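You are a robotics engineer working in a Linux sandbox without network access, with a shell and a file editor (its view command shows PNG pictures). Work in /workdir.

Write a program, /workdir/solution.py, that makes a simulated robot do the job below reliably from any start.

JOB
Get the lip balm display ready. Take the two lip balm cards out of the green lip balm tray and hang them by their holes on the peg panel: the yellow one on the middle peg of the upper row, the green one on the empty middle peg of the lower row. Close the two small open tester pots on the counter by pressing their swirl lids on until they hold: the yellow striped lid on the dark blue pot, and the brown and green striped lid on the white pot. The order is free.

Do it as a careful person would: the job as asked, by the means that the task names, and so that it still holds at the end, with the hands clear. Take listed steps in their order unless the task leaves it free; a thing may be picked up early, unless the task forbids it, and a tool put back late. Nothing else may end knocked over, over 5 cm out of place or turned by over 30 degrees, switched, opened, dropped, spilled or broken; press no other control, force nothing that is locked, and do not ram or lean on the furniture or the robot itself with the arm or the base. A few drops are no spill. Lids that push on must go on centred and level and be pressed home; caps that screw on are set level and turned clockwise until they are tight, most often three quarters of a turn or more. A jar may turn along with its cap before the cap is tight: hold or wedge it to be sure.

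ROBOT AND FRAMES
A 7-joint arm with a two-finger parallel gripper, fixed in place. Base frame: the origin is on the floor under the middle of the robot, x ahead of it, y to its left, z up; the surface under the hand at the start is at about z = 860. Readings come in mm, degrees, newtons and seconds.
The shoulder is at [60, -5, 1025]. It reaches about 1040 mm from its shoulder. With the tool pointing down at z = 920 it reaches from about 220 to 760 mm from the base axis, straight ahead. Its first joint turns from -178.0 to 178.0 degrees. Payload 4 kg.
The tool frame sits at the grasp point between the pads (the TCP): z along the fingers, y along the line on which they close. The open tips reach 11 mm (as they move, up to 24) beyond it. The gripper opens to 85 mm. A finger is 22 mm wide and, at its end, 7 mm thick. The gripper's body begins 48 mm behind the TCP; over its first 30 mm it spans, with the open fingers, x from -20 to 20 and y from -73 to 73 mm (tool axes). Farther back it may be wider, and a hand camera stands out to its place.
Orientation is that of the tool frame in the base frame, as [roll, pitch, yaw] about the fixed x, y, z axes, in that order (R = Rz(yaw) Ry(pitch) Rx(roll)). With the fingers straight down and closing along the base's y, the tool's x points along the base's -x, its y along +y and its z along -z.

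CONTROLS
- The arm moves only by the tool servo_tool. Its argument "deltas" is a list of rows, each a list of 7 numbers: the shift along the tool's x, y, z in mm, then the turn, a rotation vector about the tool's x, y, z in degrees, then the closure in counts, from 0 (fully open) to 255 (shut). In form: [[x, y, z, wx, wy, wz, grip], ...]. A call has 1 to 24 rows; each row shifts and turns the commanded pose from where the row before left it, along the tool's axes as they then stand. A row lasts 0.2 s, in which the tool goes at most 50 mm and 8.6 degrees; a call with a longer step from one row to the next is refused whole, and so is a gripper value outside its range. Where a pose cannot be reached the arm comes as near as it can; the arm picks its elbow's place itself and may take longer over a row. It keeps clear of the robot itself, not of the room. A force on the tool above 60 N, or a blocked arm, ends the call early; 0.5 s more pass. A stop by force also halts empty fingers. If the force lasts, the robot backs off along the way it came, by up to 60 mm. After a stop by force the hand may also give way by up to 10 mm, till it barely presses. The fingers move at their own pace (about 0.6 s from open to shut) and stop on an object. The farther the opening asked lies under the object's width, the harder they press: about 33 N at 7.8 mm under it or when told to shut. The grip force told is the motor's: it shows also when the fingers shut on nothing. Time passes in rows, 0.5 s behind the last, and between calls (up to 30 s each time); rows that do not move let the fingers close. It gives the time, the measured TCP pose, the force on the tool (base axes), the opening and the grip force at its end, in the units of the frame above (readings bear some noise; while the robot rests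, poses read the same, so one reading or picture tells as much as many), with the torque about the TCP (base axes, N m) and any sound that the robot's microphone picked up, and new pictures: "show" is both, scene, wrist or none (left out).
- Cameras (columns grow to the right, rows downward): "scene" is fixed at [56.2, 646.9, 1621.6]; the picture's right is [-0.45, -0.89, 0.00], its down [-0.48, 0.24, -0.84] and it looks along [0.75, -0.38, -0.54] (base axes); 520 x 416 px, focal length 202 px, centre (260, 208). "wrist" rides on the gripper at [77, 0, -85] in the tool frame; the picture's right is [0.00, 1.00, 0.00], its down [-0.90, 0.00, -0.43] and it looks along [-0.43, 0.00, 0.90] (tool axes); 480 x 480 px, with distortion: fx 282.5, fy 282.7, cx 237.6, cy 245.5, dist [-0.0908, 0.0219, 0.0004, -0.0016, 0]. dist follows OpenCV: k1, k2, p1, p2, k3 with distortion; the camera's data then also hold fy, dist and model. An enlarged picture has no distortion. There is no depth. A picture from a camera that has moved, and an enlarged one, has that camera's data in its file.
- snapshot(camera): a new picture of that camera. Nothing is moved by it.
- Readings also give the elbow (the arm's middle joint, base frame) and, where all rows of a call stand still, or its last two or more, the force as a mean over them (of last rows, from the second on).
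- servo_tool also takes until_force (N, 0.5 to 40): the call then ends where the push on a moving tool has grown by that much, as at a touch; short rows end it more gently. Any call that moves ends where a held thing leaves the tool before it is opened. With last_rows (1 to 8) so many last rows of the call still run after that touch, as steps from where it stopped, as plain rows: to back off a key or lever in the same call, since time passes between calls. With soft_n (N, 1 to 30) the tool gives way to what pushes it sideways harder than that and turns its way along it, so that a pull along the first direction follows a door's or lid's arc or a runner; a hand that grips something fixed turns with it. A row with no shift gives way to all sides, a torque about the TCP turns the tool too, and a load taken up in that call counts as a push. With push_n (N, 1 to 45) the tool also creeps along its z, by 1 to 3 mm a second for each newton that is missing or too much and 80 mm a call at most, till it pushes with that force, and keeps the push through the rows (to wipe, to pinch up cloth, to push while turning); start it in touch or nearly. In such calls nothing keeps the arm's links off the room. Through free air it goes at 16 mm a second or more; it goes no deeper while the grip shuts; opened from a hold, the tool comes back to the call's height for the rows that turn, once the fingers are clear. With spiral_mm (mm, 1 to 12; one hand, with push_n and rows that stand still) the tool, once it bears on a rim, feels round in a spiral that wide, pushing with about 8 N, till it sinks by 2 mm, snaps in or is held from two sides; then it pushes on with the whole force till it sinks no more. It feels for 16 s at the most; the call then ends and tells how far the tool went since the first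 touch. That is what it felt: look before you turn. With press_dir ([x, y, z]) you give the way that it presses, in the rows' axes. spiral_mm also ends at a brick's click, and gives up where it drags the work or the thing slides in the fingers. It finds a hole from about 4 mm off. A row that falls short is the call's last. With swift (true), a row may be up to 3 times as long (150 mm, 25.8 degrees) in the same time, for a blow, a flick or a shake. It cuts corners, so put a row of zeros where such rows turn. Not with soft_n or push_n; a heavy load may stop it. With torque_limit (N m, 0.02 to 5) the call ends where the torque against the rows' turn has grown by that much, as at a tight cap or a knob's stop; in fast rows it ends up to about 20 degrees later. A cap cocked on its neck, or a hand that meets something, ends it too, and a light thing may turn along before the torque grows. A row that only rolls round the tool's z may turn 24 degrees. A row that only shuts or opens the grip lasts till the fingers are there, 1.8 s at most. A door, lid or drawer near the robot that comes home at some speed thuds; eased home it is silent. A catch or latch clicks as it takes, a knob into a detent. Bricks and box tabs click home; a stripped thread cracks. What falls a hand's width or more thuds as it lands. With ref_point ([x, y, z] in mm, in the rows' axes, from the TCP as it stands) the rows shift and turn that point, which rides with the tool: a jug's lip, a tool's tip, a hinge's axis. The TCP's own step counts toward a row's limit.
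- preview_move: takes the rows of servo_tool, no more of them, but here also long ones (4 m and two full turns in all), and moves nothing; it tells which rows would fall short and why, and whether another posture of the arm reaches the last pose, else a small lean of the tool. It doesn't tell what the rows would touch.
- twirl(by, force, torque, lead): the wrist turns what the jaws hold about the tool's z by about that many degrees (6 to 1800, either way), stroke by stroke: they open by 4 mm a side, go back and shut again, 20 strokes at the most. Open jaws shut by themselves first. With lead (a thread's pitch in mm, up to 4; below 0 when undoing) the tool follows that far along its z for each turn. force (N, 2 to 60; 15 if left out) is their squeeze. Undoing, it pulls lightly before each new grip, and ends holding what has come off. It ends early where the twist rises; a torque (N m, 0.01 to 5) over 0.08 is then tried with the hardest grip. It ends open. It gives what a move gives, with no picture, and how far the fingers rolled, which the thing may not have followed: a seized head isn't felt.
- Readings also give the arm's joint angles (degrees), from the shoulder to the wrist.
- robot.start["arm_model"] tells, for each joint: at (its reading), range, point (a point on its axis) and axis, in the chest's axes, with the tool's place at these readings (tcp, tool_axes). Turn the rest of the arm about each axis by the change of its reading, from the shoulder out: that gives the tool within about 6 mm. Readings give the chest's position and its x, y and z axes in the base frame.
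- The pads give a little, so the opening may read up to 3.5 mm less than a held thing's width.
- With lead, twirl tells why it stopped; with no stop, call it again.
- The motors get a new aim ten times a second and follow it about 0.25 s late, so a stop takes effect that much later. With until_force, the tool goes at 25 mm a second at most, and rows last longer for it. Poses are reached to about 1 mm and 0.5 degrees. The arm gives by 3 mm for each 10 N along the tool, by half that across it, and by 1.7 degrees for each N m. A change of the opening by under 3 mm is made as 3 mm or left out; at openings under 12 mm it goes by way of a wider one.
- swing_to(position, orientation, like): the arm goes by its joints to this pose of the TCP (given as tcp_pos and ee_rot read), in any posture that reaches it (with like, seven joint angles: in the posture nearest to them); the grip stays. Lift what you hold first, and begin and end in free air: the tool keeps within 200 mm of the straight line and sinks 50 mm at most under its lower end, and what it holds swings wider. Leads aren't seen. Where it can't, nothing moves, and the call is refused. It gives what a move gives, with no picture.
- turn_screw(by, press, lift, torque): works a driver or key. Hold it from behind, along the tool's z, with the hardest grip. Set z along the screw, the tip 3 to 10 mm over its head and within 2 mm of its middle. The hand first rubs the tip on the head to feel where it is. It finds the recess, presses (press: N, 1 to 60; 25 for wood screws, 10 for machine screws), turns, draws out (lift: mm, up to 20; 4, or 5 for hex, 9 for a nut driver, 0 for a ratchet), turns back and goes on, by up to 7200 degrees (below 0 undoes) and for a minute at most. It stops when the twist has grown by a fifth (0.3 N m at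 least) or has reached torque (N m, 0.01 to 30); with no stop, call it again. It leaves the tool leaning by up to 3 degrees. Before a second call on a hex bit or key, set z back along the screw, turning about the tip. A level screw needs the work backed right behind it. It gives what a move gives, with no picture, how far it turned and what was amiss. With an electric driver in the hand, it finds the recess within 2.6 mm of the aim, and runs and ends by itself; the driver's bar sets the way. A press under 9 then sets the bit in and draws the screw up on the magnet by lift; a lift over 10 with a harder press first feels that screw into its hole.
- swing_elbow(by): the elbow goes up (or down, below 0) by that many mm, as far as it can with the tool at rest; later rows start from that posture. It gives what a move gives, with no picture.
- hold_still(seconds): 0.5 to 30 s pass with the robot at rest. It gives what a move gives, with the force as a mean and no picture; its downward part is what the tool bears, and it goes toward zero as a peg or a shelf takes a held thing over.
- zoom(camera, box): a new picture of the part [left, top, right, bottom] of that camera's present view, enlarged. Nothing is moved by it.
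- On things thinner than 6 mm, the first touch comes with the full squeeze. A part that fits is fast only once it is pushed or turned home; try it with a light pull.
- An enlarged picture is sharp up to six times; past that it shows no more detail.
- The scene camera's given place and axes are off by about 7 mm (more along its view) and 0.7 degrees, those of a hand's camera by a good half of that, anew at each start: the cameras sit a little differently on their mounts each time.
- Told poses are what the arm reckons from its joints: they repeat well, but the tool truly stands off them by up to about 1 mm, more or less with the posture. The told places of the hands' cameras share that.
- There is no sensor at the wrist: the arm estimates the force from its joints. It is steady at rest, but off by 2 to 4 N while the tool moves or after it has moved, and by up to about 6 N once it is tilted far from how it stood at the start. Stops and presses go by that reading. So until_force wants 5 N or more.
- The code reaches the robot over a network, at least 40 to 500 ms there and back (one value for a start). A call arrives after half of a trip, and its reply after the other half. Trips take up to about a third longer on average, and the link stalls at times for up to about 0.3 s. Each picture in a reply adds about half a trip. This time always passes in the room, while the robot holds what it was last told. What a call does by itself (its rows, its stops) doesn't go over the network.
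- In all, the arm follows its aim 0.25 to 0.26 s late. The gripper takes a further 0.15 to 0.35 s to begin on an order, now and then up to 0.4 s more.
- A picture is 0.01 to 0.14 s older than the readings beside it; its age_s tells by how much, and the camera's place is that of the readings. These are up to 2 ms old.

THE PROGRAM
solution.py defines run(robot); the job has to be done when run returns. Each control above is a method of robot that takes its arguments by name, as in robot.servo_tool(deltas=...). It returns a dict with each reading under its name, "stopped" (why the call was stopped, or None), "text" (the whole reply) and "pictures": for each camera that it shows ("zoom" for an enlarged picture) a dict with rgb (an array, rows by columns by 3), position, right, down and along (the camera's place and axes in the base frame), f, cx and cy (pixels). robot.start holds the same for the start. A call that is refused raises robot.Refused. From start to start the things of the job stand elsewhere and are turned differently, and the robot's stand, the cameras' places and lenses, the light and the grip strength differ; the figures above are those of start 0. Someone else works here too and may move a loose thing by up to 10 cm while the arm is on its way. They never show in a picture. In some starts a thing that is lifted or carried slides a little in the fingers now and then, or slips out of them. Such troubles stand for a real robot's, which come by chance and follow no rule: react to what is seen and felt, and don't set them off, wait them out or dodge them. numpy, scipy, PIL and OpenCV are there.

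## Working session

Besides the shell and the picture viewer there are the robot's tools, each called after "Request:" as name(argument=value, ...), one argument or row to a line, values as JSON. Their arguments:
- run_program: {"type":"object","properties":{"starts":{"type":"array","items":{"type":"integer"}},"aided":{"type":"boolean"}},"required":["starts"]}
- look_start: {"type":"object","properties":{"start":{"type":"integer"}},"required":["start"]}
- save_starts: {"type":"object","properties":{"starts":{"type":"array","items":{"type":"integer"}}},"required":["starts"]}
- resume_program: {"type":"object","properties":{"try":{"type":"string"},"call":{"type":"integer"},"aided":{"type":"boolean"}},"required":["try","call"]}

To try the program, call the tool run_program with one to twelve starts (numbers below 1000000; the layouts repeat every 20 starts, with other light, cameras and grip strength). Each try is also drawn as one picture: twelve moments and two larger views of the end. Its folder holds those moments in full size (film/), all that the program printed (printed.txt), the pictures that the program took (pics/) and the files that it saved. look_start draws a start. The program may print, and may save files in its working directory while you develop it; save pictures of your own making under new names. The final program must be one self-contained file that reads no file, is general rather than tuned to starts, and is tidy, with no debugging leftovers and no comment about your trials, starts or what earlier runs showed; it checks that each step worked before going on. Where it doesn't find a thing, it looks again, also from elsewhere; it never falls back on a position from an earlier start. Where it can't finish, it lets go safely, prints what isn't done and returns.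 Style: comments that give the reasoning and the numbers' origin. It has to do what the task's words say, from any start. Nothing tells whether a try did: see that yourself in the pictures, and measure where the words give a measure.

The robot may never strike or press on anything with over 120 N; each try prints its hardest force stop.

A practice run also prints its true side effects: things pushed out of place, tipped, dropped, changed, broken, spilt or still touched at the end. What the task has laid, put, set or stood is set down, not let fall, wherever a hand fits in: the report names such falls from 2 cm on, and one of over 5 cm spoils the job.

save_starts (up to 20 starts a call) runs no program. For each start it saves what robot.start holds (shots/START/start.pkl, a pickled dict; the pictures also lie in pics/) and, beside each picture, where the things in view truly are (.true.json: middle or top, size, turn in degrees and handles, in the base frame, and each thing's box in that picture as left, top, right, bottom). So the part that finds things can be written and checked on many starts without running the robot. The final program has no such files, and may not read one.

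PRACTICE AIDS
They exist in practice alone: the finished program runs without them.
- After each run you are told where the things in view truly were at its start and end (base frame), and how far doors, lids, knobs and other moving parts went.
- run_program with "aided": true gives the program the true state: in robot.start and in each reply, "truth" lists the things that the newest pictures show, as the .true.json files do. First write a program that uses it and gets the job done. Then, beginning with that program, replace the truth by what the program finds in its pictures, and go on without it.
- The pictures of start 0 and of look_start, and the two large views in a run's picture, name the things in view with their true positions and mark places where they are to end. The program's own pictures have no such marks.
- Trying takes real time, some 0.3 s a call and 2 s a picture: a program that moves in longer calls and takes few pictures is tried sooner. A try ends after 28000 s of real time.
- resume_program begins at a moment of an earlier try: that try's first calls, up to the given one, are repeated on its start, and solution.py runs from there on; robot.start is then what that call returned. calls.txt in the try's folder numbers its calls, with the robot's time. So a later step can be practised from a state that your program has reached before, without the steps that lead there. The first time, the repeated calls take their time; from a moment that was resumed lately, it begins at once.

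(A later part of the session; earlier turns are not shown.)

```bash
cd /workdir && cat src/e_arm.py src/f_station.py
```

```text
# ---------------------------------------------------------------- the arm

class Failed(Exception):
    """A step did not work out; the text says why."""


class Slipped(Failed):
    """The held thing has left the fingers."""


class Hopeless(Failed):
    """Another try would end the same way."""


# From the arm model: the shoulder's place and the lengths of upper arm, forearm and hand.
SHOULDER = np.array([60.0, 0.0, 1025.0])
UPPER_ARM, FOREARM, HAND = 420.8, 314.4, 309.5


def bearing(point):
    return heading(point - SHOULDER)


def joints_for(pose):
    """Joint angles with the elbow up, or None where the arm cannot take that pose."""
    wrist = pose.at([0, 0, -HAND]) - SHOULDER
    reach = length(wrist)
    # The elbow joint's stops, at 2 and 145 degrees, with a margin.
    if not 252 < reach < 728:
        return None
    lean = np.degrees(np.arctan2(length(wrist[:2]), wrist[2]))
    upper, fore = (np.degrees(np.arccos((a * a + reach * reach - b * b) / (2 * a * reach)))
                   for a, b in ((UPPER_ARM, FOREARM), (FOREARM, UPPER_ARM)))
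    hand = (turn("z", heading(wrist)) @ turn("y", lean + fore)).T @ pose.R @ turn("z", 180)
    roll, bend, spin = -heading(hand[:, 2]), angle_between(hand[:, 2], UP), heading(-hand[2])
    joints = np.array([heading(wrist), lean - upper, 0, upper + fore, roll, bend, spin])
    return joints if bend < 114 and abs(spin) < 172 else None


def strain(pose):
    """By how many degrees a pose has the wrist too straight or rolled too far to move freely."""
    joints = joints_for(pose)
    return np.inf if joints is None else max(0.0, 22 - joints[5]) + max(0.0, abs(joints[4]) - 85)


def awkwardness(pose):
    """Also counts, in degrees, how far a pose takes the arm towards its joints' stops."""
    return strain(pose) + np.maximum(np.abs(joints_for(pose)) - [60, 55, 0, 120, 55, 85, 130], 0).sum()


def closure_for(opening):
    return int(np.clip(3 * (85 - opening), 0, 255))


def finger_tips(opening):
    """How far the tips reach beyond the TCP; measured by touching the counter."""
    return np.interp(opening, [32, 47, 68, 85], [23.5, 21.5, 17, 11])


def hand_boxes(opening):
    """Boxes around the hand, as lowest and highest corners in the tool's axes.

    From the tips back: pads, finger backs, links, knuckles, wrist and camera. Each box
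    runs on behind the wrist, so that they also hold the way in.
    """
    half, tips = opening / 2, finger_tips(opening)
    high = np.array([[11, half + 8, tips], [14, half + 16, tips - 22], [20, half + 30, tips - 42],
                     [20, 60 + 0.15 * opening, -48], [45, 45, -78], [100, 35, -70]])
    low = np.c_[-high[:, :2], np.full(len(high), -HAND)]
    low[-1, 0] = 0
    return low, high


def around_base(angle, radius, height, pitch=0.0):
    """A pose of the hand that faces away from the shoulder."""
    return Pose(upright([*SHOULDER[:2], 0], angle).at([radius, 0, height]), hand_axes(angle, pitch))


def arc_between(start, goal, spacing=80):
    """Poses on a way round the base; the wrist turns through its middle, not its stop."""
    def polar(pose):
        angle = bearing(pose.p)
        spin = Rotation.from_matrix(hand_axes(angle).T @ pose.R).as_rotvec(degrees=True)
        return np.r_[angle, length((pose.p - SHOULDER)[:2]), pose.p[2], spin]

    first, last = polar(start), polar(goal)
    count = 1 + int(max(length(goal.p - start.p) / spacing, length(last[3:] - first[3:]) / 45))
    return [around_base(*mix[:3]).changed(np.r_[0, 0, 0, mix[3:]])
            for mix in np.linspace(first, last, count + 1)[1:]]


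class Arm:
    """Moves to poses in the base frame and takes pictures with the hand's camera."""

    def __init__(self, robot):
        self.robot, self.reply = robot, robot.start
        # Rows add up on the commanded pose, not on the measured one, so it is kept here.
        self.aim = self.pose
        self.closure, self.holding = 0, False
        self.picture = robot.start["pictures"]["wrist"]
        self.mount = self.pose.inverse() * View(self.picture).camera
        self.mount_error, self.white = ORIGIN, 200.0

    @property
    def pose(self):
        return tool_pose(self.reply)

    @property
    def heard(self):
        return self.reply.get("heard") or ""

    def check_hold(self):
        if self.holding and (self.reply["gripper_force"] < 0.7 or self.reply["grip_width"] < 15
                             or "left the tool" in (self.reply["stopped"] or "")):
            self.holding = False
            raise Slipped("it slipped out of the fingers")

    def move(self, *goals, pace=45.0, touch=None):
        """Go straight from goal to goal, pace mm to a row. False if a touch ended it."""
        poses = [self.aim]
        for goal in goals:
            start, step = poses[-1], poses[-1].step_to(goal)
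            count = 1 + int(max(length(step[:3]) / pace, length(step[3:]) / min(pace / 2, 8.0)))
            poses += [start.changed(step * k / count) for k in range(1, count + 1)]
        while len(poses) > 1:
            part, poses = poses[:25], poses[24:]
            rows = [[*map(float, a.step_to(b)), self.closure] for a, b in zip(part, part[1:])]
            self.reply = self.robot.servo_tool(deltas=rows, **({"until_force": touch} if touch else {}))
            self.aim, stopped = part[-1], self.reply["stopped"]
            lack = self.pose.step_to(self.aim)
            if stopped and touch and "left the tool" not in stopped:
                # The command stays on its line, as far along as the tool has come.
                way = part[0].step_to(part[-1])
                share = part[0].step_to(self.pose)[:3] @ way[:3] / (way[:3] @ way[:3])
                self.aim = part[0].changed(share * way)
            elif stopped or length(lack[:3]) > 30 or length(lack[3:]) > 5 or "short by" in self.reply["text"]:
                self.aim = self.pose
                self.check_hold()
                raise Failed(f"the arm did not get through ({stopped or 'out of reach'})")
            self.check_hold()
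            if stopped:
                return False
        return True

    def travel(self, goal, height=COUNTER + 130):
        """Go to a pose above all that stands on the counter; the returns bin is 85 mm high."""
        start, end = (pose.shifted(UP * max(0.0, height - pose.p[2])) for pose in (self.aim, goal))
        self.move(start, *arc_between(start, end), goal)

    def swing(self, goal, like=None):
        """Go by the joints, as a rule into the posture with the elbow up. For free air only."""
        with warnings.catch_warnings(action="ignore"):
            angles = Rotation.from_matrix(goal.R).as_euler("xyz", degrees=True)
        try:
            self.reply = self.robot.swing_to(position=goal.p.tolist(), orientation=angles.tolist(),
                                             like=like or joints_for(goal).tolist())
            self.aim = self.pose if self.reply["stopped"] else goal
        except self.robot.Refused:
            self.travel(goal)

    def rest(self):
        """Draw the hand up and in, to the middle of all the joints' ranges."""
        goal = around_base(np.clip(bearing(self.aim.p), -45, 45), 385, 1220, 22)
        with suppress(Failed):
            self.travel(goal, COUNTER + 220)
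        self.swing(goal)

    def unwind(self):
        """Rows let the elbow drift sideways and the wrist wind up, which costs reach."""
        if abs(self.reply["joint angles"][2]) > 25:
            self.reply = self.robot.swing_elbow(by=200)
        roll, bend = self.reply["joint angles"][4:6]
        if abs(roll) > 100 or bend < 0:
            self.rest()

    def grip(self, closure):
        self.closure = closure
        self.reply = self.robot.servo_tool(deltas=[[0, 0, 0, 0, 0, 0, closure]])
        self.check_hold()

    def take(self):
        self.holding = True
        self.grip(255)

    def let_go(self, closure):
        """A hard grip is eased in steps; sprung open at once, it can flick a lid away."""
        self.holding, width = False, self.reply["grip_width"]
        if self.reply["gripper_force"] > 18 and width > 15:
            for wider in (-2.5, 0.5, 3.5):
                self.grip(closure_for(width + wider))
        self.grip(closure)

    def withdraw(self):
        """Set down whatever is still held, open the fingers a little and draw them back."""
        with suppress(Failed):
            if self.holding:
                self.move(self.aim.shifted((COUNTER - self.aim.p[2]) * UP), pace=5, touch=6)
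        self.let_go(min(self.closure, closure_for(max(self.reply["grip_width"] + 10, 52))))
        with suppress(Failed):
            self.move(self.aim.backed(60), pace=25)
            # After a stop the commanded pose is only roughly known; this sets it outright.
            self.swing(self.pose, self.reply["joint angles"])

    def view(self, picture):
        return View(picture, self.mount, self.mount_error, self.white, self.reply["grip_width"])

    def snapshot(self):
        return self.robot.snapshot(camera="wrist")["pictures"]["wrist"]

    def look(self):
        return self.view(self.snapshot())

    def zoom(self, point, size):
        """An enlarged picture, about size mm wide, around a point."""
        whole = self.view(self.picture)
        whole.camera = self.pose * self.mount * self.mount_error
        # An 80 pixel box is enlarged six times; a smaller one shows no more.
        half = int(np.clip(size / 2 * whole.focal[0] / max(whole.local(point)[2], 50.0), 40, 200))
        u, v = np.clip(whole.pixels(point), half, np.array(whole.rgb.shape[1::-1]) - half).astype(int).tolist()
        reply = self.robot.zoom(camera="wrist", box=[u - half, v - half, u + half, v + half])
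        return self.view(reply["pictures"]["zoom"])


# ---------------------------------------------------------------- the work place

def block(x, y, z, spacing=20):
    """Points that fill a box, given by its three ranges."""
    return grid(*(np.linspace(low, high, 1 + int(np.ceil((high - low) / spacing))) for low, high in (x, y, z)))


def rim(depth, width, front, back):
    """The upper edge of an open box, with the heights of its front and back walls."""
    x, y = depth / 2, width / 2
    return mirrored(line([-x, 3, front], [-x, y, front], 6), line([-x, y, front], [x, y, back], 6),
                    line([x, 3, back], [x, y, back], 6))


# Measured from pictures, in the panel's frame brought down to the counter: the price checker,
# its display, the shelves at the counter's left end, the back wall, the pegs, the cards on them.
FURNITURE = np.concatenate([
    block((-372, -60), (-447, -228), (30, 50)), block((-125, -50), (-450, -230), (180, 320)),
    block((-330, 136), (395, 395), (0, 700)), block((136, 136), (-350, 395), (0, 680)),
    grid(np.arange(0, 136, 15), [-220, 0, 220], [320, 500]),
    block((45, 125), (175, 265), (200, 515)), block((45, 125), (-265, -175), (200, 515)),
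    block((5, 125), (-45, 45), (380, 515))])
RIMS = {"tray": rim(150, 320, 25, 60), "bin": rim(200, 170, 85, 85)}


class Station:
    """What is known of the counter and the things on it, and the looking that tells it."""

    def __init__(self, arm):
        self.arm = arm
        pictures = []
        arm.let_go(0)
        for angle in (-35, 10, 55):
            arm.swing(around_base(angle, 385, 1220, 22))
            pictures.append(arm.snapshot())
        arm.mount_error, arm.white = find_mount_error(pictures, arm.mount), find_white(pictures)
        self.views, self.surveys = [arm.view(picture) for picture in pictures], 0
        self.panel, overview = self.find_panel()
        self.counter = self.panel.shifted((COUNTER - TIP_HEIGHT) * UP)
        self.boxes = self.find_boxes(self.views + [overview])
        self.places = {kind: place for kind in (YELLOW_LID, GREEN_LID, BLUE_POT, WHITE_POT)
                       for place in self.spots(kind, self.views)[:1]}

    def find_panel(self):
        """Look over the top of the panel; the yellow card and the yellow bin stand before it."""
        yellow = [bearing(place) for view in self.views
                  for score, place in YELLOW_CARD.front.patches(view, COUNTER, 40) if score > 0.75]
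        ahead = np.mean(yellow) - 15 if yellow else 0.0
        for aside in (0, -25, 25, -50):
            self.arm.swing(around_base(ahead + aside, 500, 1600, 76))
            panel, score = find_panel(self.arm.look())
            if score > 0.6:
                self.arm.travel(panel * Pose(np.array([-240.0, 0, 220]), hand_axes(0, 72)))
                view = self.arm.look()
                panel, score = find_panel(view)
                if score > 0.85:
                    return panel, view
        raise Failed("the peg panel was not found")

    def find_boxes(self, views):
        """The poses of the tray and of the returns bin behind it, from their rims."""
        boxes, front = {}, -550.0
        for name, sideways in (("tray", (-30, 220)), ("bin", (-170, 50))):
            half = RIMS[name][:, 0, 0].max()
            offsets = block((front + half, 136 - half), sideways, (0, 0), 6) @ self.counter.R.T
            pose = slide_outline(views, RIMS[name][::3], self.counter, offsets, 0.4, 4.0)
            boxes[name], support = fit_outline(views, RIMS[name], pose, [5, 5, 0, 0, 0, 3], (8, 4), 0.1)
            print(" walls", boxes[name].p, heading(boxes[name].R[:, 0]), support)
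            front = min(self.counter.inverse().at(pose.p)[0] + half, -70.0)
        return boxes

    # -- room

    def within(self, place):
        """Whether a place is on the counter, left of the price checker or in front of it."""
        x, y, _ = self.counter.inverse().at(place)
        return -635 < x < 136 and y < 365 and y > (-500 if x < -380 else -225)

    def walls(self):
        return np.concatenate([pose.at(RIMS[name][:, 0] * [1, 1, share])
                               for name, pose in self.boxes.items() for share in (1, 0.7, 0.4)])

    def obstacles(self, but=()):
        rounds = [place + arc([0, 0, height], 16, spacing=45)[:, 0] for kind, place in self.places.items()
                  if kind not in but for height in ((13, 37) if kind.is_lid else (13,))]
        return np.concatenate([self.counter.at(FURNITURE), self.walls(), *rounds])

    def clearance(self, pose, opening, but=()):
        """How much room the hand has at a pose: under 0 where it collides or cannot get."""
        if joints_for(pose) is None:
            return -np.inf
        low, high = hand_boxes(opening)
        points = pose.inverse().at(self.obstacles(but))
        points = points[np.abs(points[:, :2]).max(1) < 150, None]
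        lowest = np.minimum(low * pose.R[2], high * pose.R[2]).sum(1) + pose.p[2] - COUNTER
        return np.maximum(low - points, points - high).max(-1).min(initial=lowest[1:].min())

    def free_places(self, near, radius, but=()):
        """Places with that much bare counter around them, the nearest first."""
        places = self.counter.at(block((radius - 615, -100), (-400, 350 - radius), (0, 0), 40))
        obstacles = self.obstacles(but)
        obstacles = obstacles[obstacles[:, 2] < COUNTER + 100, :2]
        free = [place for place in places if np.linalg.norm(obstacles - place[:2], axis=1).min() > radius]
        return sorted(free, key=lambda place: length(place - near))

    # -- looking

    def look_at(self, place, offset=(0, 0, 260)):
        """A picture of a place from an offset (outwards, left, up), or from as near as is safe."""
        camera = upright(np.r_[place[:2], COUNTER], bearing(place)).at(offset)
        inwards = self.counter.at([-400, 40, max(offset[2], 260)]) - camera
        for share in np.arange(0, 1, 0.08):
            eye = upright(camera + share * inwards, bearing(camera + share * inwards))
            ahead, left, up = eye.inverse().at(place)
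            roll, slant = np.degrees(np.arctan2([left, ahead], [-up, np.hypot(left, up)]))
            # The camera looks 25 degrees farther down than the fingers point.
            for pitch in slant + np.array([28, 13, 0, 40]):
                axes = eye.R @ turn("x", roll) @ hand_axes(0, pitch)
                pose = Pose(eye.p - axes @ self.arm.mount.p, axes)
                # A fallen card may stand on end, 125 mm high.
                pose = pose.shifted(max(0.0, COUNTER + 140 - pose.p[2]) * UP)
                if not strain(pose) and self.clearance(pose, 85) > 20:
                    self.arm.unwind()
                    self.arm.travel(pose)
                    return self.arm.look()
        self.arm.rest()
        return self.arm.look()

    def survey(self):
        """New pictures of the whole work place, each time from elsewhere."""
        self.surveys += 1
        offset = (0, (0, 80, -80)[self.surveys % 3], 340)
        self.arm.let_go(0)
        self.views = [self.look_at(self.counter.at([x, y, 0]), offset)
                      for x, y in ((-100, -60), (-100, 180), (-480, 170), (-480, -170))]
        for name, pose in self.boxes.items():
            pose, support = fit_outline(self.views, RIMS[name], pose, [10, 10, 0, 0, 0, 3], (14, 8, 4), 0.1)
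            print(" walls", pose.p, heading(pose.R[:, 0]), support)
            if support > 0.45:
                self.boxes[name] = pose
        return self.views

    def spots(self, kind, views):
        """Places that look like a lid or pot of that kind, the likeliest first."""
        found = [spot for view in views for spot in spot_round_things(view)[kind] if self.within(spot[1])]
        return [place for _, place in sorted(found, key=lambda spot: -spot[0])]
```

```bash
cd /workdir && cat src/h_close.py src/i_run.py; cat build.sh final.sh dev_tail.py x15.py
```

```text
# ---------------------------------------------------------------- closing the pots

class PotCloser:
    """Takes a lid by its rim, sets it on its pot and presses it home from above."""

    # The closure for an opening of 52 mm; lids and pots are 32 mm wide.
    OPEN = 100
    # Heights of the lid's rim over the counter: carried, on the pot's neck, and home.
    CARRIED, ON_NECK, HOME = 18.0, 13.0, 9.4

    def __init__(self, station):
        self.station, self.arm, self.places = station, station.arm, station.places
        self.snapped = {}

    def close(self, lid, pot):
        arm, places = self.arm, self.places
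        self.locate(lid)
        try:
            # After a slip the lid may sit or lean on its pot, hiding it.
            if pot in places and length(places[lid] - places[pot]) < 31:
                grasp = self.hover_over_pot(lid, pot)
            else:
                grasp = self.put_on(lid, pot)
                self.snapped[lid] = self.press(pot, grasp)
            if not self.holds(lid, grasp):
                self.snapped[lid] = False
                self.put_aside(lid, self.station.free_places(places[pot], 60, (lid,))[0])
                raise Failed("the lid did not hold")
            self.set_down(lid, grasp.shifted(-2 * UP))
        except Slipped:
            places[lid] = self.under_tips(arm.pose)
            raise

    # -- finding

    def locate(self, kind):
        """Look closely at the likeliest places, and survey anew if it is at none of them."""
        station = self.station
        for again in range(3):
            if again:
                station.survey()
            last_seen = [self.places.pop(kind)] if kind in self.places else []
            for centre in apart(last_seen + station.spots(kind, station.views), 40)[:3]:
                for place in station.spots(kind, [station.look_at(centre, (40, 0, 240))])[:2]:
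                    view = self.arm.zoom(place, 70)
                    place, support = fit_round(view, LID_EDGES if kind.is_lid else POT_EDGES, place, 12)
                    print(" round", kind.name, place, round(support, 2), getattr(identify_round(view, place), "name", None))
                    if support > 0.6 and identify_round(view, place) is kind:
                        self.places[kind] = place
                        return
        raise Hopeless(f"the {kind.name} was not found")

    # -- handling

    @staticmethod
    def rim_grasp(place, yaw, lean):
        """Closed on a lid the finger tips are 23.5 mm beyond the TCP; they end 2.7 mm over its rim."""
        return Pose(place + 2.7 * UP, hand_axes(yaw, -lean)).backed(23.5)

    @staticmethod
    def under_tips(pose):
        return np.r_[pose.at([0, 0, 23.5])[:2], COUNTER]

    def choose_grasps(self, kinds, but=(), slant=(0, 0, 0)):
        """Poses of the hand at lids or pots, turned to where the fingers have room.

        Near the base the hand has to lean back. It leans alike at all, so the lid stays level.
        A lid that slants off its pot is taken across that direction.
        """
        for lean in (0, 6, 12, 18):
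            grasps = []
            for kind in kinds:
                place, options = self.places[kind], []
                for aside in range(-120, 121, 15):
                    pose = self.rim_grasp(place, bearing(place) + aside, lean)
                    room = min(self.station.clearance(pose.shifted(up * UP), 52, (kind, *but)) for up in (0, 100))
                    worth = min(room, 15) - abs(aside) / 60 - abs(pose.R[:, 1] @ slant)
                    options += [(worth, pose)] if room > -3 else []
                grasps += [max(options, key=lambda option: option[0])[1]] if options else []
            if len(grasps) == len(kinds):
                return grasps
        raise Failed("the hand has no room at the lid or the pot")

    def hover_over_pot(self, lid, pot):
        """Go over a lid that lies on its pot; returns the pose for taking it."""
        slant = self.places[lid] - self.places[pot]
        grasp = self.choose_grasps([lid], (lid, pot), slant)[0]
        # Half off the pot, its edge is down on the counter, and the fingers pass beside the pot.
        grasp = grasp.shifted(0.15 * slant if length(slant) > 15 else self.HOME * UP)
        self.arm.let_go(self.OPEN)
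        self.arm.travel(grasp.shifted(40 * UP))
        return grasp

    def put_on(self, lid, pot):
        """Leave the lid over the pot's neck; returns the pose for holding it there."""
        self.locate(pot)
        at_lid, at_pot = self.choose_grasps([lid, pot])
        held = self.pick(lid, at_lid)
        self.carry(at_pot.shifted(self.CARRIED * UP), (lid, pot))
        try:
            self.enter(pot, held)
        except Failed:
            if self.arm.holding:
                self.put_aside(lid, self.places[lid])
            raise
        self.places[lid] = self.places[pot]
        self.arm.let_go(self.OPEN)
        return self.arm.pose.shifted((self.HOME - self.rim_height(held)) * UP)

    def pick(self, lid, grasp):
        """Take the lid; returns its pose in the tool's frame."""
        arm, place = self.arm, self.places[lid]
        arm.let_go(self.OPEN)
        arm.travel(grasp.shifted(45 * UP))
        # Someone may move the lid meanwhile, so it is looked at before each step.
        for step in ("down", "shut"):
            seen, support = fit_round(arm.zoom(place + 10 * UP, 50), LID_EDGES, place, 4)
            print(" lid", seen, round(support, 2))
            if support < 0.55 or step == "down" and not arm.move(grasp.shifted(seen - place), pace=10, touch=8):
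                raise Failed("the lid was not where it had been seen")
        arm.take()
        seen, support = fit_round(arm.zoom(seen + 10 * UP, 50), LID_EDGES, seen, 5)
        print(" gripped", seen, round(support, 2))
        held = arm.pose.inverse() * upright(seen, heading(arm.pose.R[:, 0]))
        arm.move(arm.aim.shifted(self.CARRIED * UP), pace=10)
        return held

    def carry(self, goal, but):
        """Go no higher than the things on the way call for."""
        ends = [self.arm.aim, goal]
        way = arc_between(*ends, spacing=15)
        # The lid stands out 5 mm from the fingers.
        needed = min(9.0, *(self.station.clearance(pose, 32, but) - 0.5 for pose in ends))
        for rise in (0, 15, 30, 60, 110):
            if all(self.station.clearance(pose.shifted(rise * UP), 32, but) > needed for pose in way):
                break
        print(" carry", rise)
        self.arm.travel(goal, goal.p[2] + rise)

    def rim_height(self, held):
        return self.arm.pose.at(held.p)[2] - COUNTER

    def enter(self, pot, held):
        """Set the lid over the pot's neck, which takes it only within 0.7 mm of the middle.

        Camera and arm are together about that far off, so light taps feel for the place.
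        The height of a tap tells whether the lid went in; a miss rules out its spot.
        """
        arm = self.arm
        errors = grid(span(2.4, 0.2), span(2.4, 0.2), [0])
        odds = np.exp(-0.5 * (errors ** 2).sum(1) / 0.7 ** 2)
        for _ in range(20):
            expected = arm.pose.at(held.p)
            view = arm.zoom(expected, 50)
            rim, rim_support = fit_round(view, LID_EDGES, expected, 3)
            place, support = fit_round(view, POT_WALL, self.places[pot], 2)
            if support < 0.7:
                place, support = fit_round(view, POT_WALL, self.places[pot], 8)
            print(" enter", rim - expected, round(rim_support, 2), place, round(support, 2))
            if support < 0.55:
                raise Failed("the pot was not where it had been seen")
            if rim_support < 0.4 or length(rim - expected) > 1.3:
                raise Failed("the lid slid in the fingers")
            self.places[pot] = place
            centred = arm.pose.p + place + (self.ON_NECK + 2.5) * UP - rim
            goal = centred + errors[np.argmax(odds)]
            # The joints stick by up to 0.6 mm, so it is the measured pose that is steered.
            for _ in range(3):
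                over = arm.aim.shifted(goal - arm.pose.p)
                arm.move(over.shifted(3 * UP), over, pace=6)
                if length((goal - arm.pose.p)[:2]) < 0.5:
                    break
            tried = (arm.pose.p - centred) * [1, 1, 0]
            arm.move(arm.aim.shifted((self.HOME - 4 - self.rim_height(held)) * UP), pace=1.5, touch=5)
            print(" tap", round(self.rim_height(held), 1), errors[np.argmax(odds)], tried)
            if self.rim_height(held) < self.ON_NECK - 1.2:
                return
            odds *= 1 - 0.85 * np.exp(-(np.linalg.norm(errors - tried, axis=1) / 0.7) ** 4)
        raise Failed("the lid did not go over the pot's neck")

    def press(self, pot, grasp):
        """Press on the lid's tip, 27 mm over its rim, with the shut fingers; True if it snaps.

        Pushed by its flanks, it would slide in the grip. Each step adds about 7 N; lids take
        45 N at most, and one that gives way by more than its seat allows has tipped.
        """
        arm, snapped = self.arm, False
        arm.move(grasp.shifted(34 * UP), pace=15)
        seat = self.places[pot] + (self.HOME + 1) * UP
        rim, support = fit_round(arm.zoom(seat + 10 * UP, 50), LID_EDGES, seat, 4)
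        print(" seated", rim - seat, round(support, 2))
        if support < 0.45 or length(rim - seat) > 3:
            raise Failed("the lid did not stay on the pot")
        arm.grip(255)
        arm.move(grasp.shifted(18 * UP), pace=3, touch=5)
        touched = arm.pose.p[2]
        for _ in range(10):
            snapped = "snap" in arm.heard
            if snapped or arm.reply["ft_force"][2] > 46 or arm.pose.p[2] < touched - 5:
                break
            arm.move(arm.aim.shifted(-3.5 * UP), pace=2)
        arm.move(grasp.shifted(34 * UP), pace=15)
        arm.grip(self.OPEN)
        return snapped

    def holds(self, lid, grasp):
        """A light pull: a lid that holds takes its pot along."""
        arm = self.arm
        if not arm.move(grasp, pace=10, touch=8):
            raise Failed("something was in the fingers' way")
        arm.take()
        before, place = arm.pose, self.under_tips(arm.pose)
        arm.move(arm.aim.shifted(12 * UP), pace=6)
        view = arm.zoom(place + 15 * UP, 50)
        left, lifted = (fit_round(view, POT_WALL, at, 2.5)[1] for at in (place, place + arm.pose.p - before.p))
        print(" holds", left, lifted, self.snapped.get(lid))
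        # Under its lid the white pot may be hard to make out; left behind, it is plain to see.
        return lifted > max(left, 0.75) or self.snapped.get(lid) and left < 0.7

    def put_aside(self, lid, place):
        """Take a held lid off the pot and set it down."""
        arm = self.arm
        arm.move(arm.aim.shifted(6 * UP))
        self.places[lid] = place
        goal = self.choose_grasps([lid])[0]
        self.carry(goal.shifted((self.CARRIED + 6) * UP), (lid,))
        self.set_down(lid, goal.shifted(-2 * UP))

    def set_down(self, lid, lowest):
        arm = self.arm
        arm.move(lowest, pace=4, touch=5)
        self.places[lid] = self.under_tips(arm.pose)
        arm.let_go(self.OPEN)
        arm.move(arm.aim.shifted(60 * UP), pace=20)


# ---------------------------------------------------------------- the job

def attempt(station, step, things, tries=6):
    """Do one step, starting it afresh after each mishap. Returns why it failed, or None."""
    arm, mishap = station.arm, None
    for _ in range(tries):
        try:
            if isinstance(mishap, Slipped) and isinstance(things[0], Card):
                station.survey()
            return step(*things)
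        except (Failed, arm.robot.Refused) as failure:
            mishap = failure
            print(f"{things[0].name}: {mishap}")
            arm.withdraw()
            if isinstance(mishap, Hopeless):
                break
    return mishap


def run(robot):
    arm = Arm(robot)
    try:
        station = Station(arm)
    except Failed as failure:
        print(f"Nothing is done: {failure}.")
        return
    hanger, closer = CardHanger(station), PotCloser(station)
    # The upper card goes first, so that nothing is carried over the lower one.
    steps = [("hang the yellow card", hanger.hang, (YELLOW_CARD,)),
             ("hang the green card", hanger.hang, (GREEN_CARD,)),
             ("close the dark blue pot", closer.close, (YELLOW_LID, BLUE_POT)),
             ("close the white pot", closer.close, (GREEN_LID, WHITE_POT))]
    for name, step, things in steps:
        failure = attempt(station, step, things)
        print(f"Not done: {name} ({failure})." if failure else f"Done: {name}.")
    with suppress(Failed):
        arm.travel(around_base(0, 400, 1200, 22))
#!/bin/bash
# dev build; optional extra file(s)
cd /workdir; cat src/[a-i]_*.py dev_tail.py "$@" > solution.py; python -m pyflakes solution.py 2>/dev/null | grep -v "multiple imports\|redefinition\|inject\|imported but" ; python -c "import ast;ast.parse(open('solution.py').read())"
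#!/bin/bash
cd /workdir; cat src/0_doc.py src/[a-i]_*.py | grep -v '^\s*print(" ' > solution.py; python -m pyflakes solution.py 2>/dev/null; python -c "import ast;ast.parse(open('solution.py').read())"; wc -l solution.py


# ======== development harness (not part of the final program)
import sys, pickle, traceback, time
np.set_printoptions(precision=1, suppress=True, linewidth=200)
class Spy:
    def __init__(s, robot):
        s.r = robot; s.start = robot.start; s.Refused = robot.Refused; s.n = 0; s.arm = robot.start; s.T = {}; s.see(robot.start); s.hook = None
    def see(s, r):
        for t in r.get('truth', []):
            c = t.get('centre', t.get('top'))
            if t['name'].endswith('lip balm') and c[2] > 1000: continue
            s.T[t['name']] = t
    def __getattr__(s, name):
        def call(**k):
            if s.hook: k = s.hook(name, k) or k
            r = getattr(s.r, name)(**k); s.n += 1; s.see(r)
            who = [f.name for f in traceback.extract_stack()[:-1] if f.name not in ('move', 'look', 'zoom', 'snapshot', 'grip', 'let_go', 'travel', 'swing', '<listcomp>', '<genexpr>')][-1]
            if 'tcp_pos' in r:
                s.arm = r
                print(f"  {s.n} {who} {name[:5]} t{r['time_s']} p{r['tcp_pos']} r{r['ee_rot']} F{r['ft_force']} w{r['grip_width']} g{r['gripper_force']} q{np.round(r['joint angles']).astype(int).tolist()}", (r['stopped'] or '')[:70], 'HEARD ' + r['heard'] if r.get('heard') else '', 'SHORT' if 'short' in r['text'] else '')
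            if r.get('pictures'):
                d = dict(r); d['arm'] = {k: s.arm[k] for k in ('tcp_pos', 'ee_rot', 'grip_width', 'joint angles')}
                pickle.dump(d, open('%03d_%s.pkl' % (s.n, who), 'wb')); print(f'  {s.n} {who} {name}')
            return r
        return call
_run = run
def run(robot):
    global SPY
    out = open('log.txt', 'w', buffering=1); sys.stdout = out; SPY = Spy(robot)
    if 'inject' in globals(): inject(SPY)
    try: _run(SPY)
    except Exception: traceback.print_exc(file=out)
    finally: sys.stdout = sys.__stdout__; out.close()
    print(''.join([l for l in open('log.txt') if not l.startswith(' ')][-4:])[-200:], 'calls', SPY.n, 't', SPY.arm['time_s'])
# lid drop loop: lets the lid go at random moments while it is held
DROPS=3
def _run(robot):
    arm=Arm(robot); station=Station(arm); closer=PotCloser(station)
    rng=np.random.default_rng(int(abs(robot.start['pictures']['wrist']['rgb'].sum()))%100000); left=[0]; name=['','']; when=['']
    def hook(n,k):
        st=[f.name for f in traceback.extract_stack()]
        if n=='servo_tool' and left[0]>0 and arm.holding and when[0] in st and 'put_aside' not in st and 'grip' not in st and 'withdraw' not in st:
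            rows=k['deltas']; i=int(rng.integers(0,len(rows))) if when[0]!='carry' or rng.random()<.4 else max(0,len(rows)-int(rng.integers(1,4))); left[0]-=1
            rows=rows[:i]+[[*r[:6],120] for r in rows[i:i+4]]
            print('DROP',when[0],'row',i,'of',len(k['deltas'])); when[0]=rng.choice(['carry','carry','enter'])
            return dict(k,deltas=rows[:22]+[[0]*6+[120]]*2) if 'until_force' not in k else dict(k,deltas=rows)
    robot.hook=hook
    ck=Arm.check_hold
    lo=PotCloser.locate
    def locate(self,kind):
        try: lo(self,kind)
        finally:
            l,p=[SPY.T.get(x) for x in name]
            if kind.is_lid and l and p: print('LIES',np.round(np.subtract(l['centre'],p['centre'])),'tilt',l['tilt'],p['tilt'],'found',kind in self.places and (self.places[kind]-l['centre'])[:2])
    PotCloser.locate=locate
    for lid,pot,nm in ((YELLOW_LID,BLUE_POT,'lemon'),(GREEN_LID,WHITE_POT,'mint')):
        left[0]=DROPS; name[:]=nm+' swirl lid',nm+' lip balm tester'; when[0]='carry'
        print('RESULT',lid.name,attempt(station,closer.close,(lid,pot),tries=10),'drops',DROPS-left[0])
```

```bash
cd /workdir && cat src/d_card.py src/g_hang.py
```

```text
# ---------------------------------------------------------------- cards and pegs

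# A card's frame: origin in the middle of its printed face, x towards the slot, z out
# of the face. The card measures 125 by 90 mm, its slot 8.3 by 27.4 mm.
SLOT = np.array([48.6, 0.0, 0.0])
SLOT_EDGES = mirrored(line([52.75, 1, 0], [52.75, 9, 0], 2), line([44.45, 1, 0], [44.45, 9, 0], 2),
                      arc([48.6, 9.55, 0], 4.15, 0, 180, 30))
CARD_EDGES = np.concatenate([SLOT_EDGES, mirrored(line([-5, 45, 0], [58, 45, 0], 3),
                                                  line([62.5, 1.5, 0], [62.5, 41, 0], 3))])
# The fingers hide the foot of a held card.
WHOLE_CARD = np.concatenate([CARD_EDGES, mirrored(line([-58, 45, 0], [-9, 45, 0], 4),
                                                  line([-62.5, 2, 0], [-62.5, 41, 0], 4))])


def front_pattern(hue):
    """The card's colour along its rim, but not outside, in the slot or on the foot band."""
    inside = mirrored(line([-40, 41, 0], [58, 41, 0], 7), line([58, 3, 0], [58, 35, 0], 6),
                      line([48, 19, 0], [48, 33, 0], 6), line([0, 33, 0], [24, 33, 0], 8))
    outside = mirrored(line([-40, 49, 0], [62, 49, 0], 7), line([66.5, 3, 0], [66.5, 42, 0], 6),
                       line([48.6, 1, 0], [48.6, 10, 0], 1.5), line([-55, 20, 0], [-55, 41, 0], 7))
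    return Pattern(hue, 0.15, inside[:, 0], outside[:, 0], UP)


# Both cards have a white back with a title, four lines of text and a bar code.
CARD_BACK = Pattern(
    ink, 0.08,
    mirrored(line([34.5, 3, 0], [34.5, 31, 0], 7), *(line([x, 3, 0], [x, 24, 0], 7) for x in (8, 13, 18)),
             *(line([x, 2, 0], [x, 18, 0], 4) for x in (-20, -26, -33)))[:, 0],
    mirrored(*(line([x, 3, 0], [x, 33, 0], 6) for x in (26.5, -4, -12, -48, -56)),
             line([-56, 41, 0], [56, 41, 0], 10), line([-38, 28, 0], [-16, 28, 0], 5))[:, 0], -UP)

Card = namedtuple("Card", "name front drop")
YELLOW_CARD = Card("yellow card", front_pattern(lemonness), 0.0)
GREEN_CARD = Card("green card", front_pattern(greenness), 180.0)


def fit_card(views, pose, edges=WHOLE_CARD):
    return fit_outline(views, edges, pose, [3, 3, 5, 6, 6, 3], (4, 2, 1))


def search_card(side, views, place):
    """The pose of a card that shows this side near a place, and how well it matches (to 1)."""
    views = [view for view in views if view.shows(place)]
    if not views:
        return None, 0.0
    found = []
    for yaw in range(0, 360, 60):
        guess = Pose(place, turn("z", yaw) @ turn("x", angle_between(side.facing, UP)))
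        pose, score = side.match(views, guess, [20, 20, 20, 30, 30, 20], 16, 300)
        pose, support = fit_card(views, pose)
        found.append((pose, (score + support) / 2))
    return max(found, key=lambda fit: fit[1])


# The panel's frame: origin at the tip of the upper middle peg, x into the panel.
# The green header, 700 by 100 mm, stands 136 mm behind that tip and 75 mm over it.
TIP_HEIGHT = 1367.4
HEADER = Pattern(
    greenness, 0.15,
    mirrored(line([136, 10, 84], [136, 330, 84], 40), line([136, 10, 166], [136, 330, 166], 40),
             line([136, 338, 85], [136, 338, 165], 10))[:, 0],
    mirrored(line([136, 10, 62], [136, 330, 62], 40), line([136, 10, 190], [136, 330, 190], 40),
             line([136, 365, 85], [136, 365, 165], 10))[:, 0])
HEADER_EDGES = mirrored(line([136, 10, 75], [136, 340, 75], 20), line([136, 10, 175], [136, 340, 175], 20),
                        line([136, 350, 80], [136, 350, 170], 5))

# A peg is a 4 mm rod whose last 13 mm are bent up by 35 degrees. The frame of its tip
# has z out of the end face and x upwards, just like a card that is ready to go on.
BEND = 35.0
TIP = Pose(np.zeros(3), turn("y", BEND - 90))
TIP_EDGES = np.concatenate([arc(np.zeros(3), 1.92, spacing=15),
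                            line([1.9, 0, -3], [1.9, 0, -8], 2), line([-1.9, 0, -3], [-1.9, 0, -11], 2),
                            mirrored(line(*TIP.inverse().at([[15, 1.9, -7.4], [51, 1.9, -7.4]]), 4))])


def find_panel(view):
    """The panel's pose, from its header, and the share of the header that matches."""
    blobs, _ = ndimage.label(greenness(view.rgb) > 0.12)
    largest = 1 + np.argmax(np.bincount(blobs.ravel(), minlength=2)[1:])
    if np.sum(blobs == largest) < 1000:
        return None, 0.0
    ray = view.rays([ndimage.center_of_mass(blobs == largest)[::-1]])[0]
    middle = view.camera.p + ray * (TIP_HEIGHT + 125 - view.camera.p[2]) / min(ray[2], -0.1)
    pose = upright([*middle[:2], TIP_HEIGHT], heading(view.tool.R[:, 2])) * upright([-136, 0, 0])
    pose, score = HEADER.match([view], pose, [50, 100, 0, 0, 0, 20], rounds=30)
    return fit_outline([view], HEADER_EDGES, pose, [20, 20, 0, 0, 0, 3], (25, 12, 6, 3), 0.15)[0], score


def find_tip(views, guess):
    """The place of a peg's tip, from enlarged pictures, and its share of matched edges.

    The guess is the panel's frame at the tip. The camera's aim is off by up to a degree,
    which turns the rod by up to three, so the search also tries turns. Each picture is
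    then fitted by itself, and the lines of sight are crossed.
    """
    def refine(rough):
        nearby = grid(span(1.5, 0.25), span(1.5, 0.25), [0]) @ rough.R.T
        weight, moment, supports = np.zeros((3, 3)), np.zeros(3), []
        for view in views:
            pose = slide_outline([view], TIP_EDGES, rough, nearby, 0.08, 0.25)
            pose, support = fit_outline([view], TIP_EDGES, pose, [1, 1, 0, 0, 0, 1], (0.7, 0.6), 0.04)
            sight = (pose.p - view.camera.p) / length(pose.p - view.camera.p)
            sideways = np.eye(3) - np.outer(sight, sight)
            weight, moment = weight + sideways, moment + sideways @ pose.p
            supports.append(support)
        return np.linalg.solve(weight, moment), float(np.mean(supports))

    steps = span(15, 1.5), span(24, 0.75), span(6, 1)
    offsets = (grid(*steps) @ guess.R.T).reshape(*map(len, steps), 3)
    tips = [guess * upright([0, 0, 0], yaw) * TIP for yaw in span(4, 1)]
    scores = np.array([edge_scores(views, TIP_EDGES, tip, offsets.reshape(-1, 3), 0.08, 0.7) for tip in tips])
    scores = scores.reshape(len(tips), *offsets.shape[:3]) / (scores.max() + 1e-9)
    fits = [(refine(tips[index[0]].shifted(offsets[index[1:]])), scores[index]) for index in peaks(scores, -1, 3)[:8]]
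    return max(fits, key=lambda fit: fit[0][1] + fit[1])[0]


# ---------------------------------------------------------------- hanging the cards

Grasp = namedtuple("Grasp", "pose width")


def blister_grasp(spin=0, lean=0, roll=0):
    """A pose of the hand, in a card's frame, for taking it by its blister, and its width there.

    The blister is a drop, 33 mm tall and 68 mm long. Its round part, 47 mm wide, lies 24 mm
    below the card's middle. Closed on it, the finger tips are about 21.5 mm beyond the TCP.
    Their lowest corner stays 2 mm over the card.
    """
    middle, width = (-16, 68) if abs(spin) == 90 else (-24, 47)
    rise = 2 + np.abs(np.sin(np.radians([lean, roll]))) @ [11, width / 2 + 10]
    axes = hand_axes(spin, lean) @ turn("x", roll)
    return Grasp(Pose(np.array([middle, 0, rise]), axes).backed(finger_tips(width)), width)


def pinch_axes(yaw, slope, spin):
    """Fingers that point towards yaw and so many degrees down, one above the other."""
    return hand_axes(yaw, 90 - slope) @ turn("z", spin)


class CardHanger:
    """Takes a card by its blister and threads it on its peg."""

    GRASP = blister_grasp()
    # The fingers come down this much wider than the blister.
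    PLAY = 14
    # Where to pinch a card: x and y on its rim, the way in, and how far the blister lets a finger in.
    PINCHES = ((62.5, 20, 180, 22), (60, 43, -135, 24), (30, 45, -90, 20), (-60, 43, -45, 22))

    def __init__(self, station):
        self.station, self.arm = station, station.arm
        self.pegs, self.homes = {}, {}

    def hang(self, card):
        if card not in self.pegs:
            self.pegs[card] = self.find_peg(card)
        peg, pose = self.pegs[card], self.find(card, self.station.views)
        if pose.R[2, 2] < 0:
            pose = self.find(card, [self.station.look_at(self.turn_over(pose))])
        if pose.R[2, 2] < 0:
            raise Slipped("it still lies face down")
        self.homes.setdefault(card, pose)
        grasp = self.choose_grasp(pose)
        if grasp is not self.GRASP:
            # It lies awkwardly, so it is first laid where the usual grasp has room.
            pose = self.lay_down(card, self.pick(card, pose, grasp), grasp)
            pose = self.find(card, [self.station.look_at(pose.p)])
        held = self.pick(card, pose, self.GRASP)
        try:
            self.arm.travel(self.on_tip(peg, held, -50), COUNTER)
            # A card that slips at the peg may be on it already.
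            with suppress(Slipped):
                self.thread(card, peg, held)
        except Failed:
            if self.arm.holding:
                del self.pegs[card]
                self.arm.move(self.arm.aim.backed(50), pace=15)
                self.lay_down(card, held, self.GRASP)
            raise
        if not self.hangs(card, peg):
            raise Slipped("it does not hang on its peg")

    # -- finding

    def find_peg(self, card):
        """The panel's frame at the tip of the card's peg.

        The tip is seen from where the slot will be, so that the errors of arm and camera
        are the same for both and cancel.
        """
        for sides in ((-35, 0, 35), (45, 15, -25)):
            guess, views = self.station.panel.shifted(-card.drop * UP), []
            for side in sides:
                pose = guess * TIP * upright([0, side, 10]) * upright(-SLOT) * self.GRASP.pose
                self.arm.move(pose) if views else self.arm.travel(pose)
                views.append(self.arm.zoom(guess.p, 60))
            tip, support = find_tip(views, guess)
            print(" peg", tip, support)
            if support > 0.55:
                return Pose(tip, guess.R)
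            self.arm.move(self.arm.aim.backed(120))
            self.station.panel = self.station.find_panel()[0]
        raise Failed("its peg was not found")

    def measure(self, card, pose, spread):
        """The pose of a card before the fingers, near a guess, or None if it is not there."""
        views = [self.arm.look()]
        fits = [fit_card(views, pose, CARD_EDGES)]
        if fits[0][1] < 0.95:
            # A squeezed card looks a few percent narrower.
            guesses = pose, card.front.match(views, pose, spread)[0]
            fits += [fit_card(views, guess, CARD_EDGES * [1, narrowed, 1])
                     for guess in guesses for narrowed in (1, 0.98, 0.95)]
        fitted, support = max(fits, key=lambda fit: fit[1])
        print(" card", fitted.p, fitted.R[:, 0], fitted.R[:, 2], [round(f[1], 2) for f in fits])
        return fitted if support > 0.6 else None

    def spots(self, card, views):
        """Poses that the card may have on the counter, with their quality, the best first."""
        found = []
        for side in (card.front, CARD_BACK):
            patches = sorted((patch for view in views for patch in side.patches(view, COUNTER + 25, 40)
                              if self.station.within(patch[1])), key=lambda patch: -patch[0])
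            for place in apart([place for _, place in patches], 60)[:5]:
                pose, quality = search_card(side, views, place)
                if quality > 0.45 and COUNTER - 15 < pose.p[2] < COUNTER + 120:
                    print(" spot", pose.p, pose.R[:, 0], pose.R[:, 2], round(quality, 2))
                    found.append((pose, quality))
                    if quality > 0.78:
                        return found[-1:]
        return sorted(found, key=lambda fit: -fit[1])

    def find(self, card, views):
        """Look closely at the likeliest places, and survey anew if it is at none of them."""
        for again in range(3):
            spots = self.spots(card, self.station.survey() if again else views)
            for rough in [pose for pose, quality in spots[:2] if again or quality > 0.6]:
                facing = turn("z", -bearing(rough.p)) @ (np.sign(rough.R[2, 2] + 0.1) * rough.R[:, 2] + UP)
                seen = []
                # A second picture, from nearer the base, settles what the first leaves in doubt.
                for offset, needed in (([0, 0, 0], 0.85), ([-90, 50, -20], 0.62)):
                    seen.append(self.station.look_at(rough.p, 260 * facing / length(facing) + offset))
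                    for pose, quality in self.spots(card, seen)[:1]:
                        if quality > needed:
                            return pose
        raise Hopeless("it was not found")

    # -- handling

    def room(self, pose, grasp):
        """The hand's clearance at a card and lifted from it."""
        return min(self.station.clearance((pose * grasp.pose).shifted(up * UP), grasp.width + self.PLAY)
                   for up in (0, 50, 110))

    def choose_grasp(self, pose):
        """The usual grasp if it has room, else the one with most room and least slant."""
        print(" room", self.room(pose, self.GRASP))
        if self.room(pose, self.GRASP) > 2:
            return self.GRASP
        options = []
        spins = (0, 25, -25, 45, -45, 90, -90, 135, -135, 155, -155, 180)
        for angles in product(spins, (0, 20, -20, 45, -45), (0, 15, -15)):
            room = self.room(pose, blister_grasp(*angles))
            # The drop's pointed end gives the worst hold.
            effort = 6 * abs(np.sin(np.radians(angles[0]))) + np.abs(angles) @ [0.01, 0.04, 0.2]
            options.append((min(room, 12) - effort, room, angles))
        _, room, angles = max(options)
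        print(" grasp", angles, room)
        if room < -4:
            raise Hopeless("it lies where the hand has no room")
        return blister_grasp(*angles) if any(angles) else self.GRASP

    def pick(self, card, pose, grasp):
        """Take the card and lift it clear; returns its pose in the tool's frame."""
        arm, walls = self.arm, self.station.walls()
        arm.let_go(closure_for(grasp.width + self.PLAY))
        arm.travel((pose * grasp.pose).backed(55))
        for distance in (4, 0):
            # Someone may move the card meanwhile; the usual grasp keeps it in view on the way down.
            expected = pose
            if grasp is self.GRASP:
                pose = self.measure(card, pose, [2, 2, 2, 2, 2, 2])
            if not pose or length(expected.step_to(pose)) > 10:
                raise Failed("it was not where it had been seen")
            if not arm.move((pose * grasp.pose).backed(distance), pace=15, touch=8) and distance:
                raise Failed("something was in the fingers' way")
        arm.grip(closure_for(grasp.width - (4 if grasp is self.GRASP else 0)))
        self.tighten()
        held = arm.pose.inverse() * pose
        # Up over the nearest walls, then out from under the pegs.
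        top = walls[np.linalg.norm(walls - pose.p, axis=1) < 130, 2].max(initial=COUNTER + 40)
        lifted = arm.aim.shifted((top + 20 - pose.at(WHOLE_CARD[:, 0])[:, 2].min()) * UP)
        under = max(0.0, self.station.panel.inverse().at(pose.p)[0] + 130)
        arm.move(lifted, lifted.shifted(-under * self.station.panel.R[:, 0]))
        self.tighten()
        return held

    def tighten(self):
        """Shut in the least steps, of 3 mm or about 7 N, until the hold is good enough.

        From about 14 N on the blister dents, and at a dent of 4 mm it cracks.
        """
        arm = self.arm
        while arm.reply["gripper_force"] < 5.5 and arm.closure < 160:
            arm.grip(arm.closure + 9)
        arm.holding = True
        arm.check_hold()

    def lay_down(self, card, held, grasp):
        """Lay a held card where it came from, or on a free part of the counter; returns where."""
        arm, home = self.arm, self.homes[card]
        spots = [upright(place + UP, bearing(place) + aside)
                 for place in self.station.free_places(home.p, 85)[:8] for aside in (0, 60, -60, 120, -120)]
        for spot in [home] + spots:
            if min(self.room(spot, grasp), self.room(spot, self.GRASP)) > 2:
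                arm.travel((spot * held.inverse()).shifted(20 * UP), COUNTER + 160)
                arm.move(arm.aim.shifted(-26 * UP), pace=4, touch=5)
                arm.let_go(closure_for(grasp.width + self.PLAY))
                arm.move(arm.aim.backed(50))
                return spot
        raise Failed("there was no room to lay it down")

    def choose_pinch(self, pose):
        """For a card on its blister: the hand's pose, opening and spin at an edge.

        The blister holds the edges 2 to 4 cm over the counter, so one finger fits under them.
        """
        options = []
        for (x, y, inwards, depth), side, aside, slope, spin in product(
                self.PINCHES, (1, -1), (0, 20, -20), range(25, 90, 10), (90, -90)):
            edge = pose.at([x, side * y, 0])
            axes = pinch_axes(heading(pose.R @ turn("z", side * inwards + aside)[:, 0]), slope, spin)
            down = -np.sign(axes[2, 1]) * axes[:, 1]
            # The lower finger passes 4 mm under the edge, and the upper one stays over the card.
            opening = max(40, 4 + (2 + depth * axes[:, 2] @ pose.R[:, 2]) / max(down @ pose.R[:, 2], 0.01))
            goal = Pose(edge - (opening / 2 - 4) * down, axes).backed(finger_tips(opening) - depth)
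            if opening < 85 and (edge + depth * axes[:, 2] + 11 * down)[2] > COUNTER:
                room = min(self.station.clearance(goal.shifted(up * UP), opening) for up in (0, 100))
                if room > -4:
                    effort = 0.15 * slope + 0.03 * abs(aside) + 0.1 * (awkwardness(goal) - edge[2])
                    options.append((effort - min(room, 6), (goal, opening, spin)))
        if not options:
            raise Hopeless("it lies face down where the hand has no room")
        return min(options, key=lambda option: option[0])[1]

    def pinch(self, goal, opening):
        arm = self.arm
        arm.let_go(closure_for(opening))
        arm.rest()
        arm.travel(goal.backed(45))
        if not arm.move(goal, pace=6, touch=12):
            raise Failed("something was in the fingers' way")
        # The card swings into line with the pads as they shut, so the hand rises meanwhile.
        # That swing may stop the arm, as if the card had left it.
        arm.closure = 255
        with suppress(Failed):
            arm.move(arm.aim.shifted(70 * UP), pace=6)
        arm.move(goal.shifted(170 * UP), pace=20)

    def turn_over(self, pose):
        """Lay a card that has fallen on its blister on its back; returns where."""
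        arm, station = self.arm, self.station
        at_edge, opening, spin = self.choose_pinch(pose)
        print(" pinch", at_edge.R[:, 2], opening, spin)
        self.pinch(at_edge, opening)
        options = []
        for place, aside in product(station.free_places(pose.p, 85), range(-90, 91, 30)):
            # Sloping by 30 degrees, the card's far edge just reaches the counter.
            goal = Pose(place + 20 * UP, pinch_axes(bearing(place) + aside, 30, -spin)).backed(70)
            if all(station.clearance(at, 45) > 2 for at in (goal, goal.backed(70), goal.shifted(130 * UP))):
                options.append((awkwardness(goal), goal, place))
        if not options:
            raise Failed("there was no room to turn it over")
        _, goal, place = min(options, key=lambda option: option[0])
        arm.rest()
        arm.travel(goal.shifted(40 * UP), COUNTER + 220)
        arm.move(goal, pace=4, touch=5)
        arm.let_go(closure_for(45))
        arm.move(arm.aim.backed(70), pace=10)
        arm.rest()
        arm.let_go(0)
        return place

    @staticmethod
    def slot_at(peg, held, ahead, down, pitch=90 - BEND):
        """The hand's pose that has the slot so far beyond and below the peg's tip."""
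        return peg * Pose(np.array([ahead, 0, -down]), turn("y", -pitch)) * upright(-SLOT) * held.inverse()

    def on_tip(self, peg, held, depth):
        return self.slot_at(peg, held, depth * np.cos(np.radians(BEND)), depth * np.sin(np.radians(BEND)))

    def thread(self, card, peg, held):
        arm = self.arm

        def slot_seen():
            """The slot's place in the tip's frame. The card may have slid in the fingers."""
            nonlocal held
            self.tighten()
            pose = self.measure(card, arm.pose * held, [3, 3, 2, 4, 4, 4])
            if not pose:
                raise Failed("it was not seen in the fingers")
            held = arm.pose.inverse() * pose
            print(" slot", (peg * TIP).inverse().at(pose.at(SLOT)), held.p)
            return (peg * TIP).inverse().at(pose.at(SLOT))

        for _ in range(4):
            arm.move(self.on_tip(peg, held, -14), pace=20)
            slot_seen()
            # What the arm lacks of its aim now, it will still lack 2 cm farther on.
            lag = arm.aim.p - arm.pose.p
            arm.move(*(self.on_tip(peg, held, depth).shifted(lag) for depth in (-7, 7)), pace=7)
            # A tip that misses the slot holds the card back. The slot leaves the rod
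            # 2 mm above and below, and 11 mm to each side.
            above, aside, before = slot_seen()
            if before < -3.5 and abs(above) < 3 and abs(aside) < 11:
                # Down the bent end, then 3 cm along the level rod, 7.4 mm under the tip.
                arm.move(self.on_tip(peg, held, 13).shifted(lag),
                         self.slot_at(peg, held, 40, 7.4, 65).shifted(lag), pace=7)
                return
        raise Failed("its hole did not go over the peg")

    def hangs(self, card, peg):
        """Let go, draw back and see whether the rod runs through the card's slot."""
        self.arm.let_go(closure_for(self.GRASP.width + self.PLAY))
        viewpoint = self.slot_at(peg, self.GRASP.pose.inverse(), 40, 7.4, 65).backed(70)
        self.arm.move(self.arm.aim.backed(50), viewpoint, pace=25)
        hanging = peg * Pose(np.array([40, 0, -9.5]), turn("y", -90)) * upright(-SLOT)
        for _ in range(3):
            pose = self.measure(card, hanging, [3, 5, 15, 6, 12, 5])
            if pose:
                ahead, aside, up = peg.inverse().at(pose.at(SLOT))
                print(" hangs", ahead, aside, up)
                if 5 < ahead < 90 and abs(aside) < 14 and abs(up + 9.5) < 12:
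                    return True
            self.arm.move(self.arm.aim.shifted(peg.R @ [-15, 0, 10]))
        return False
```

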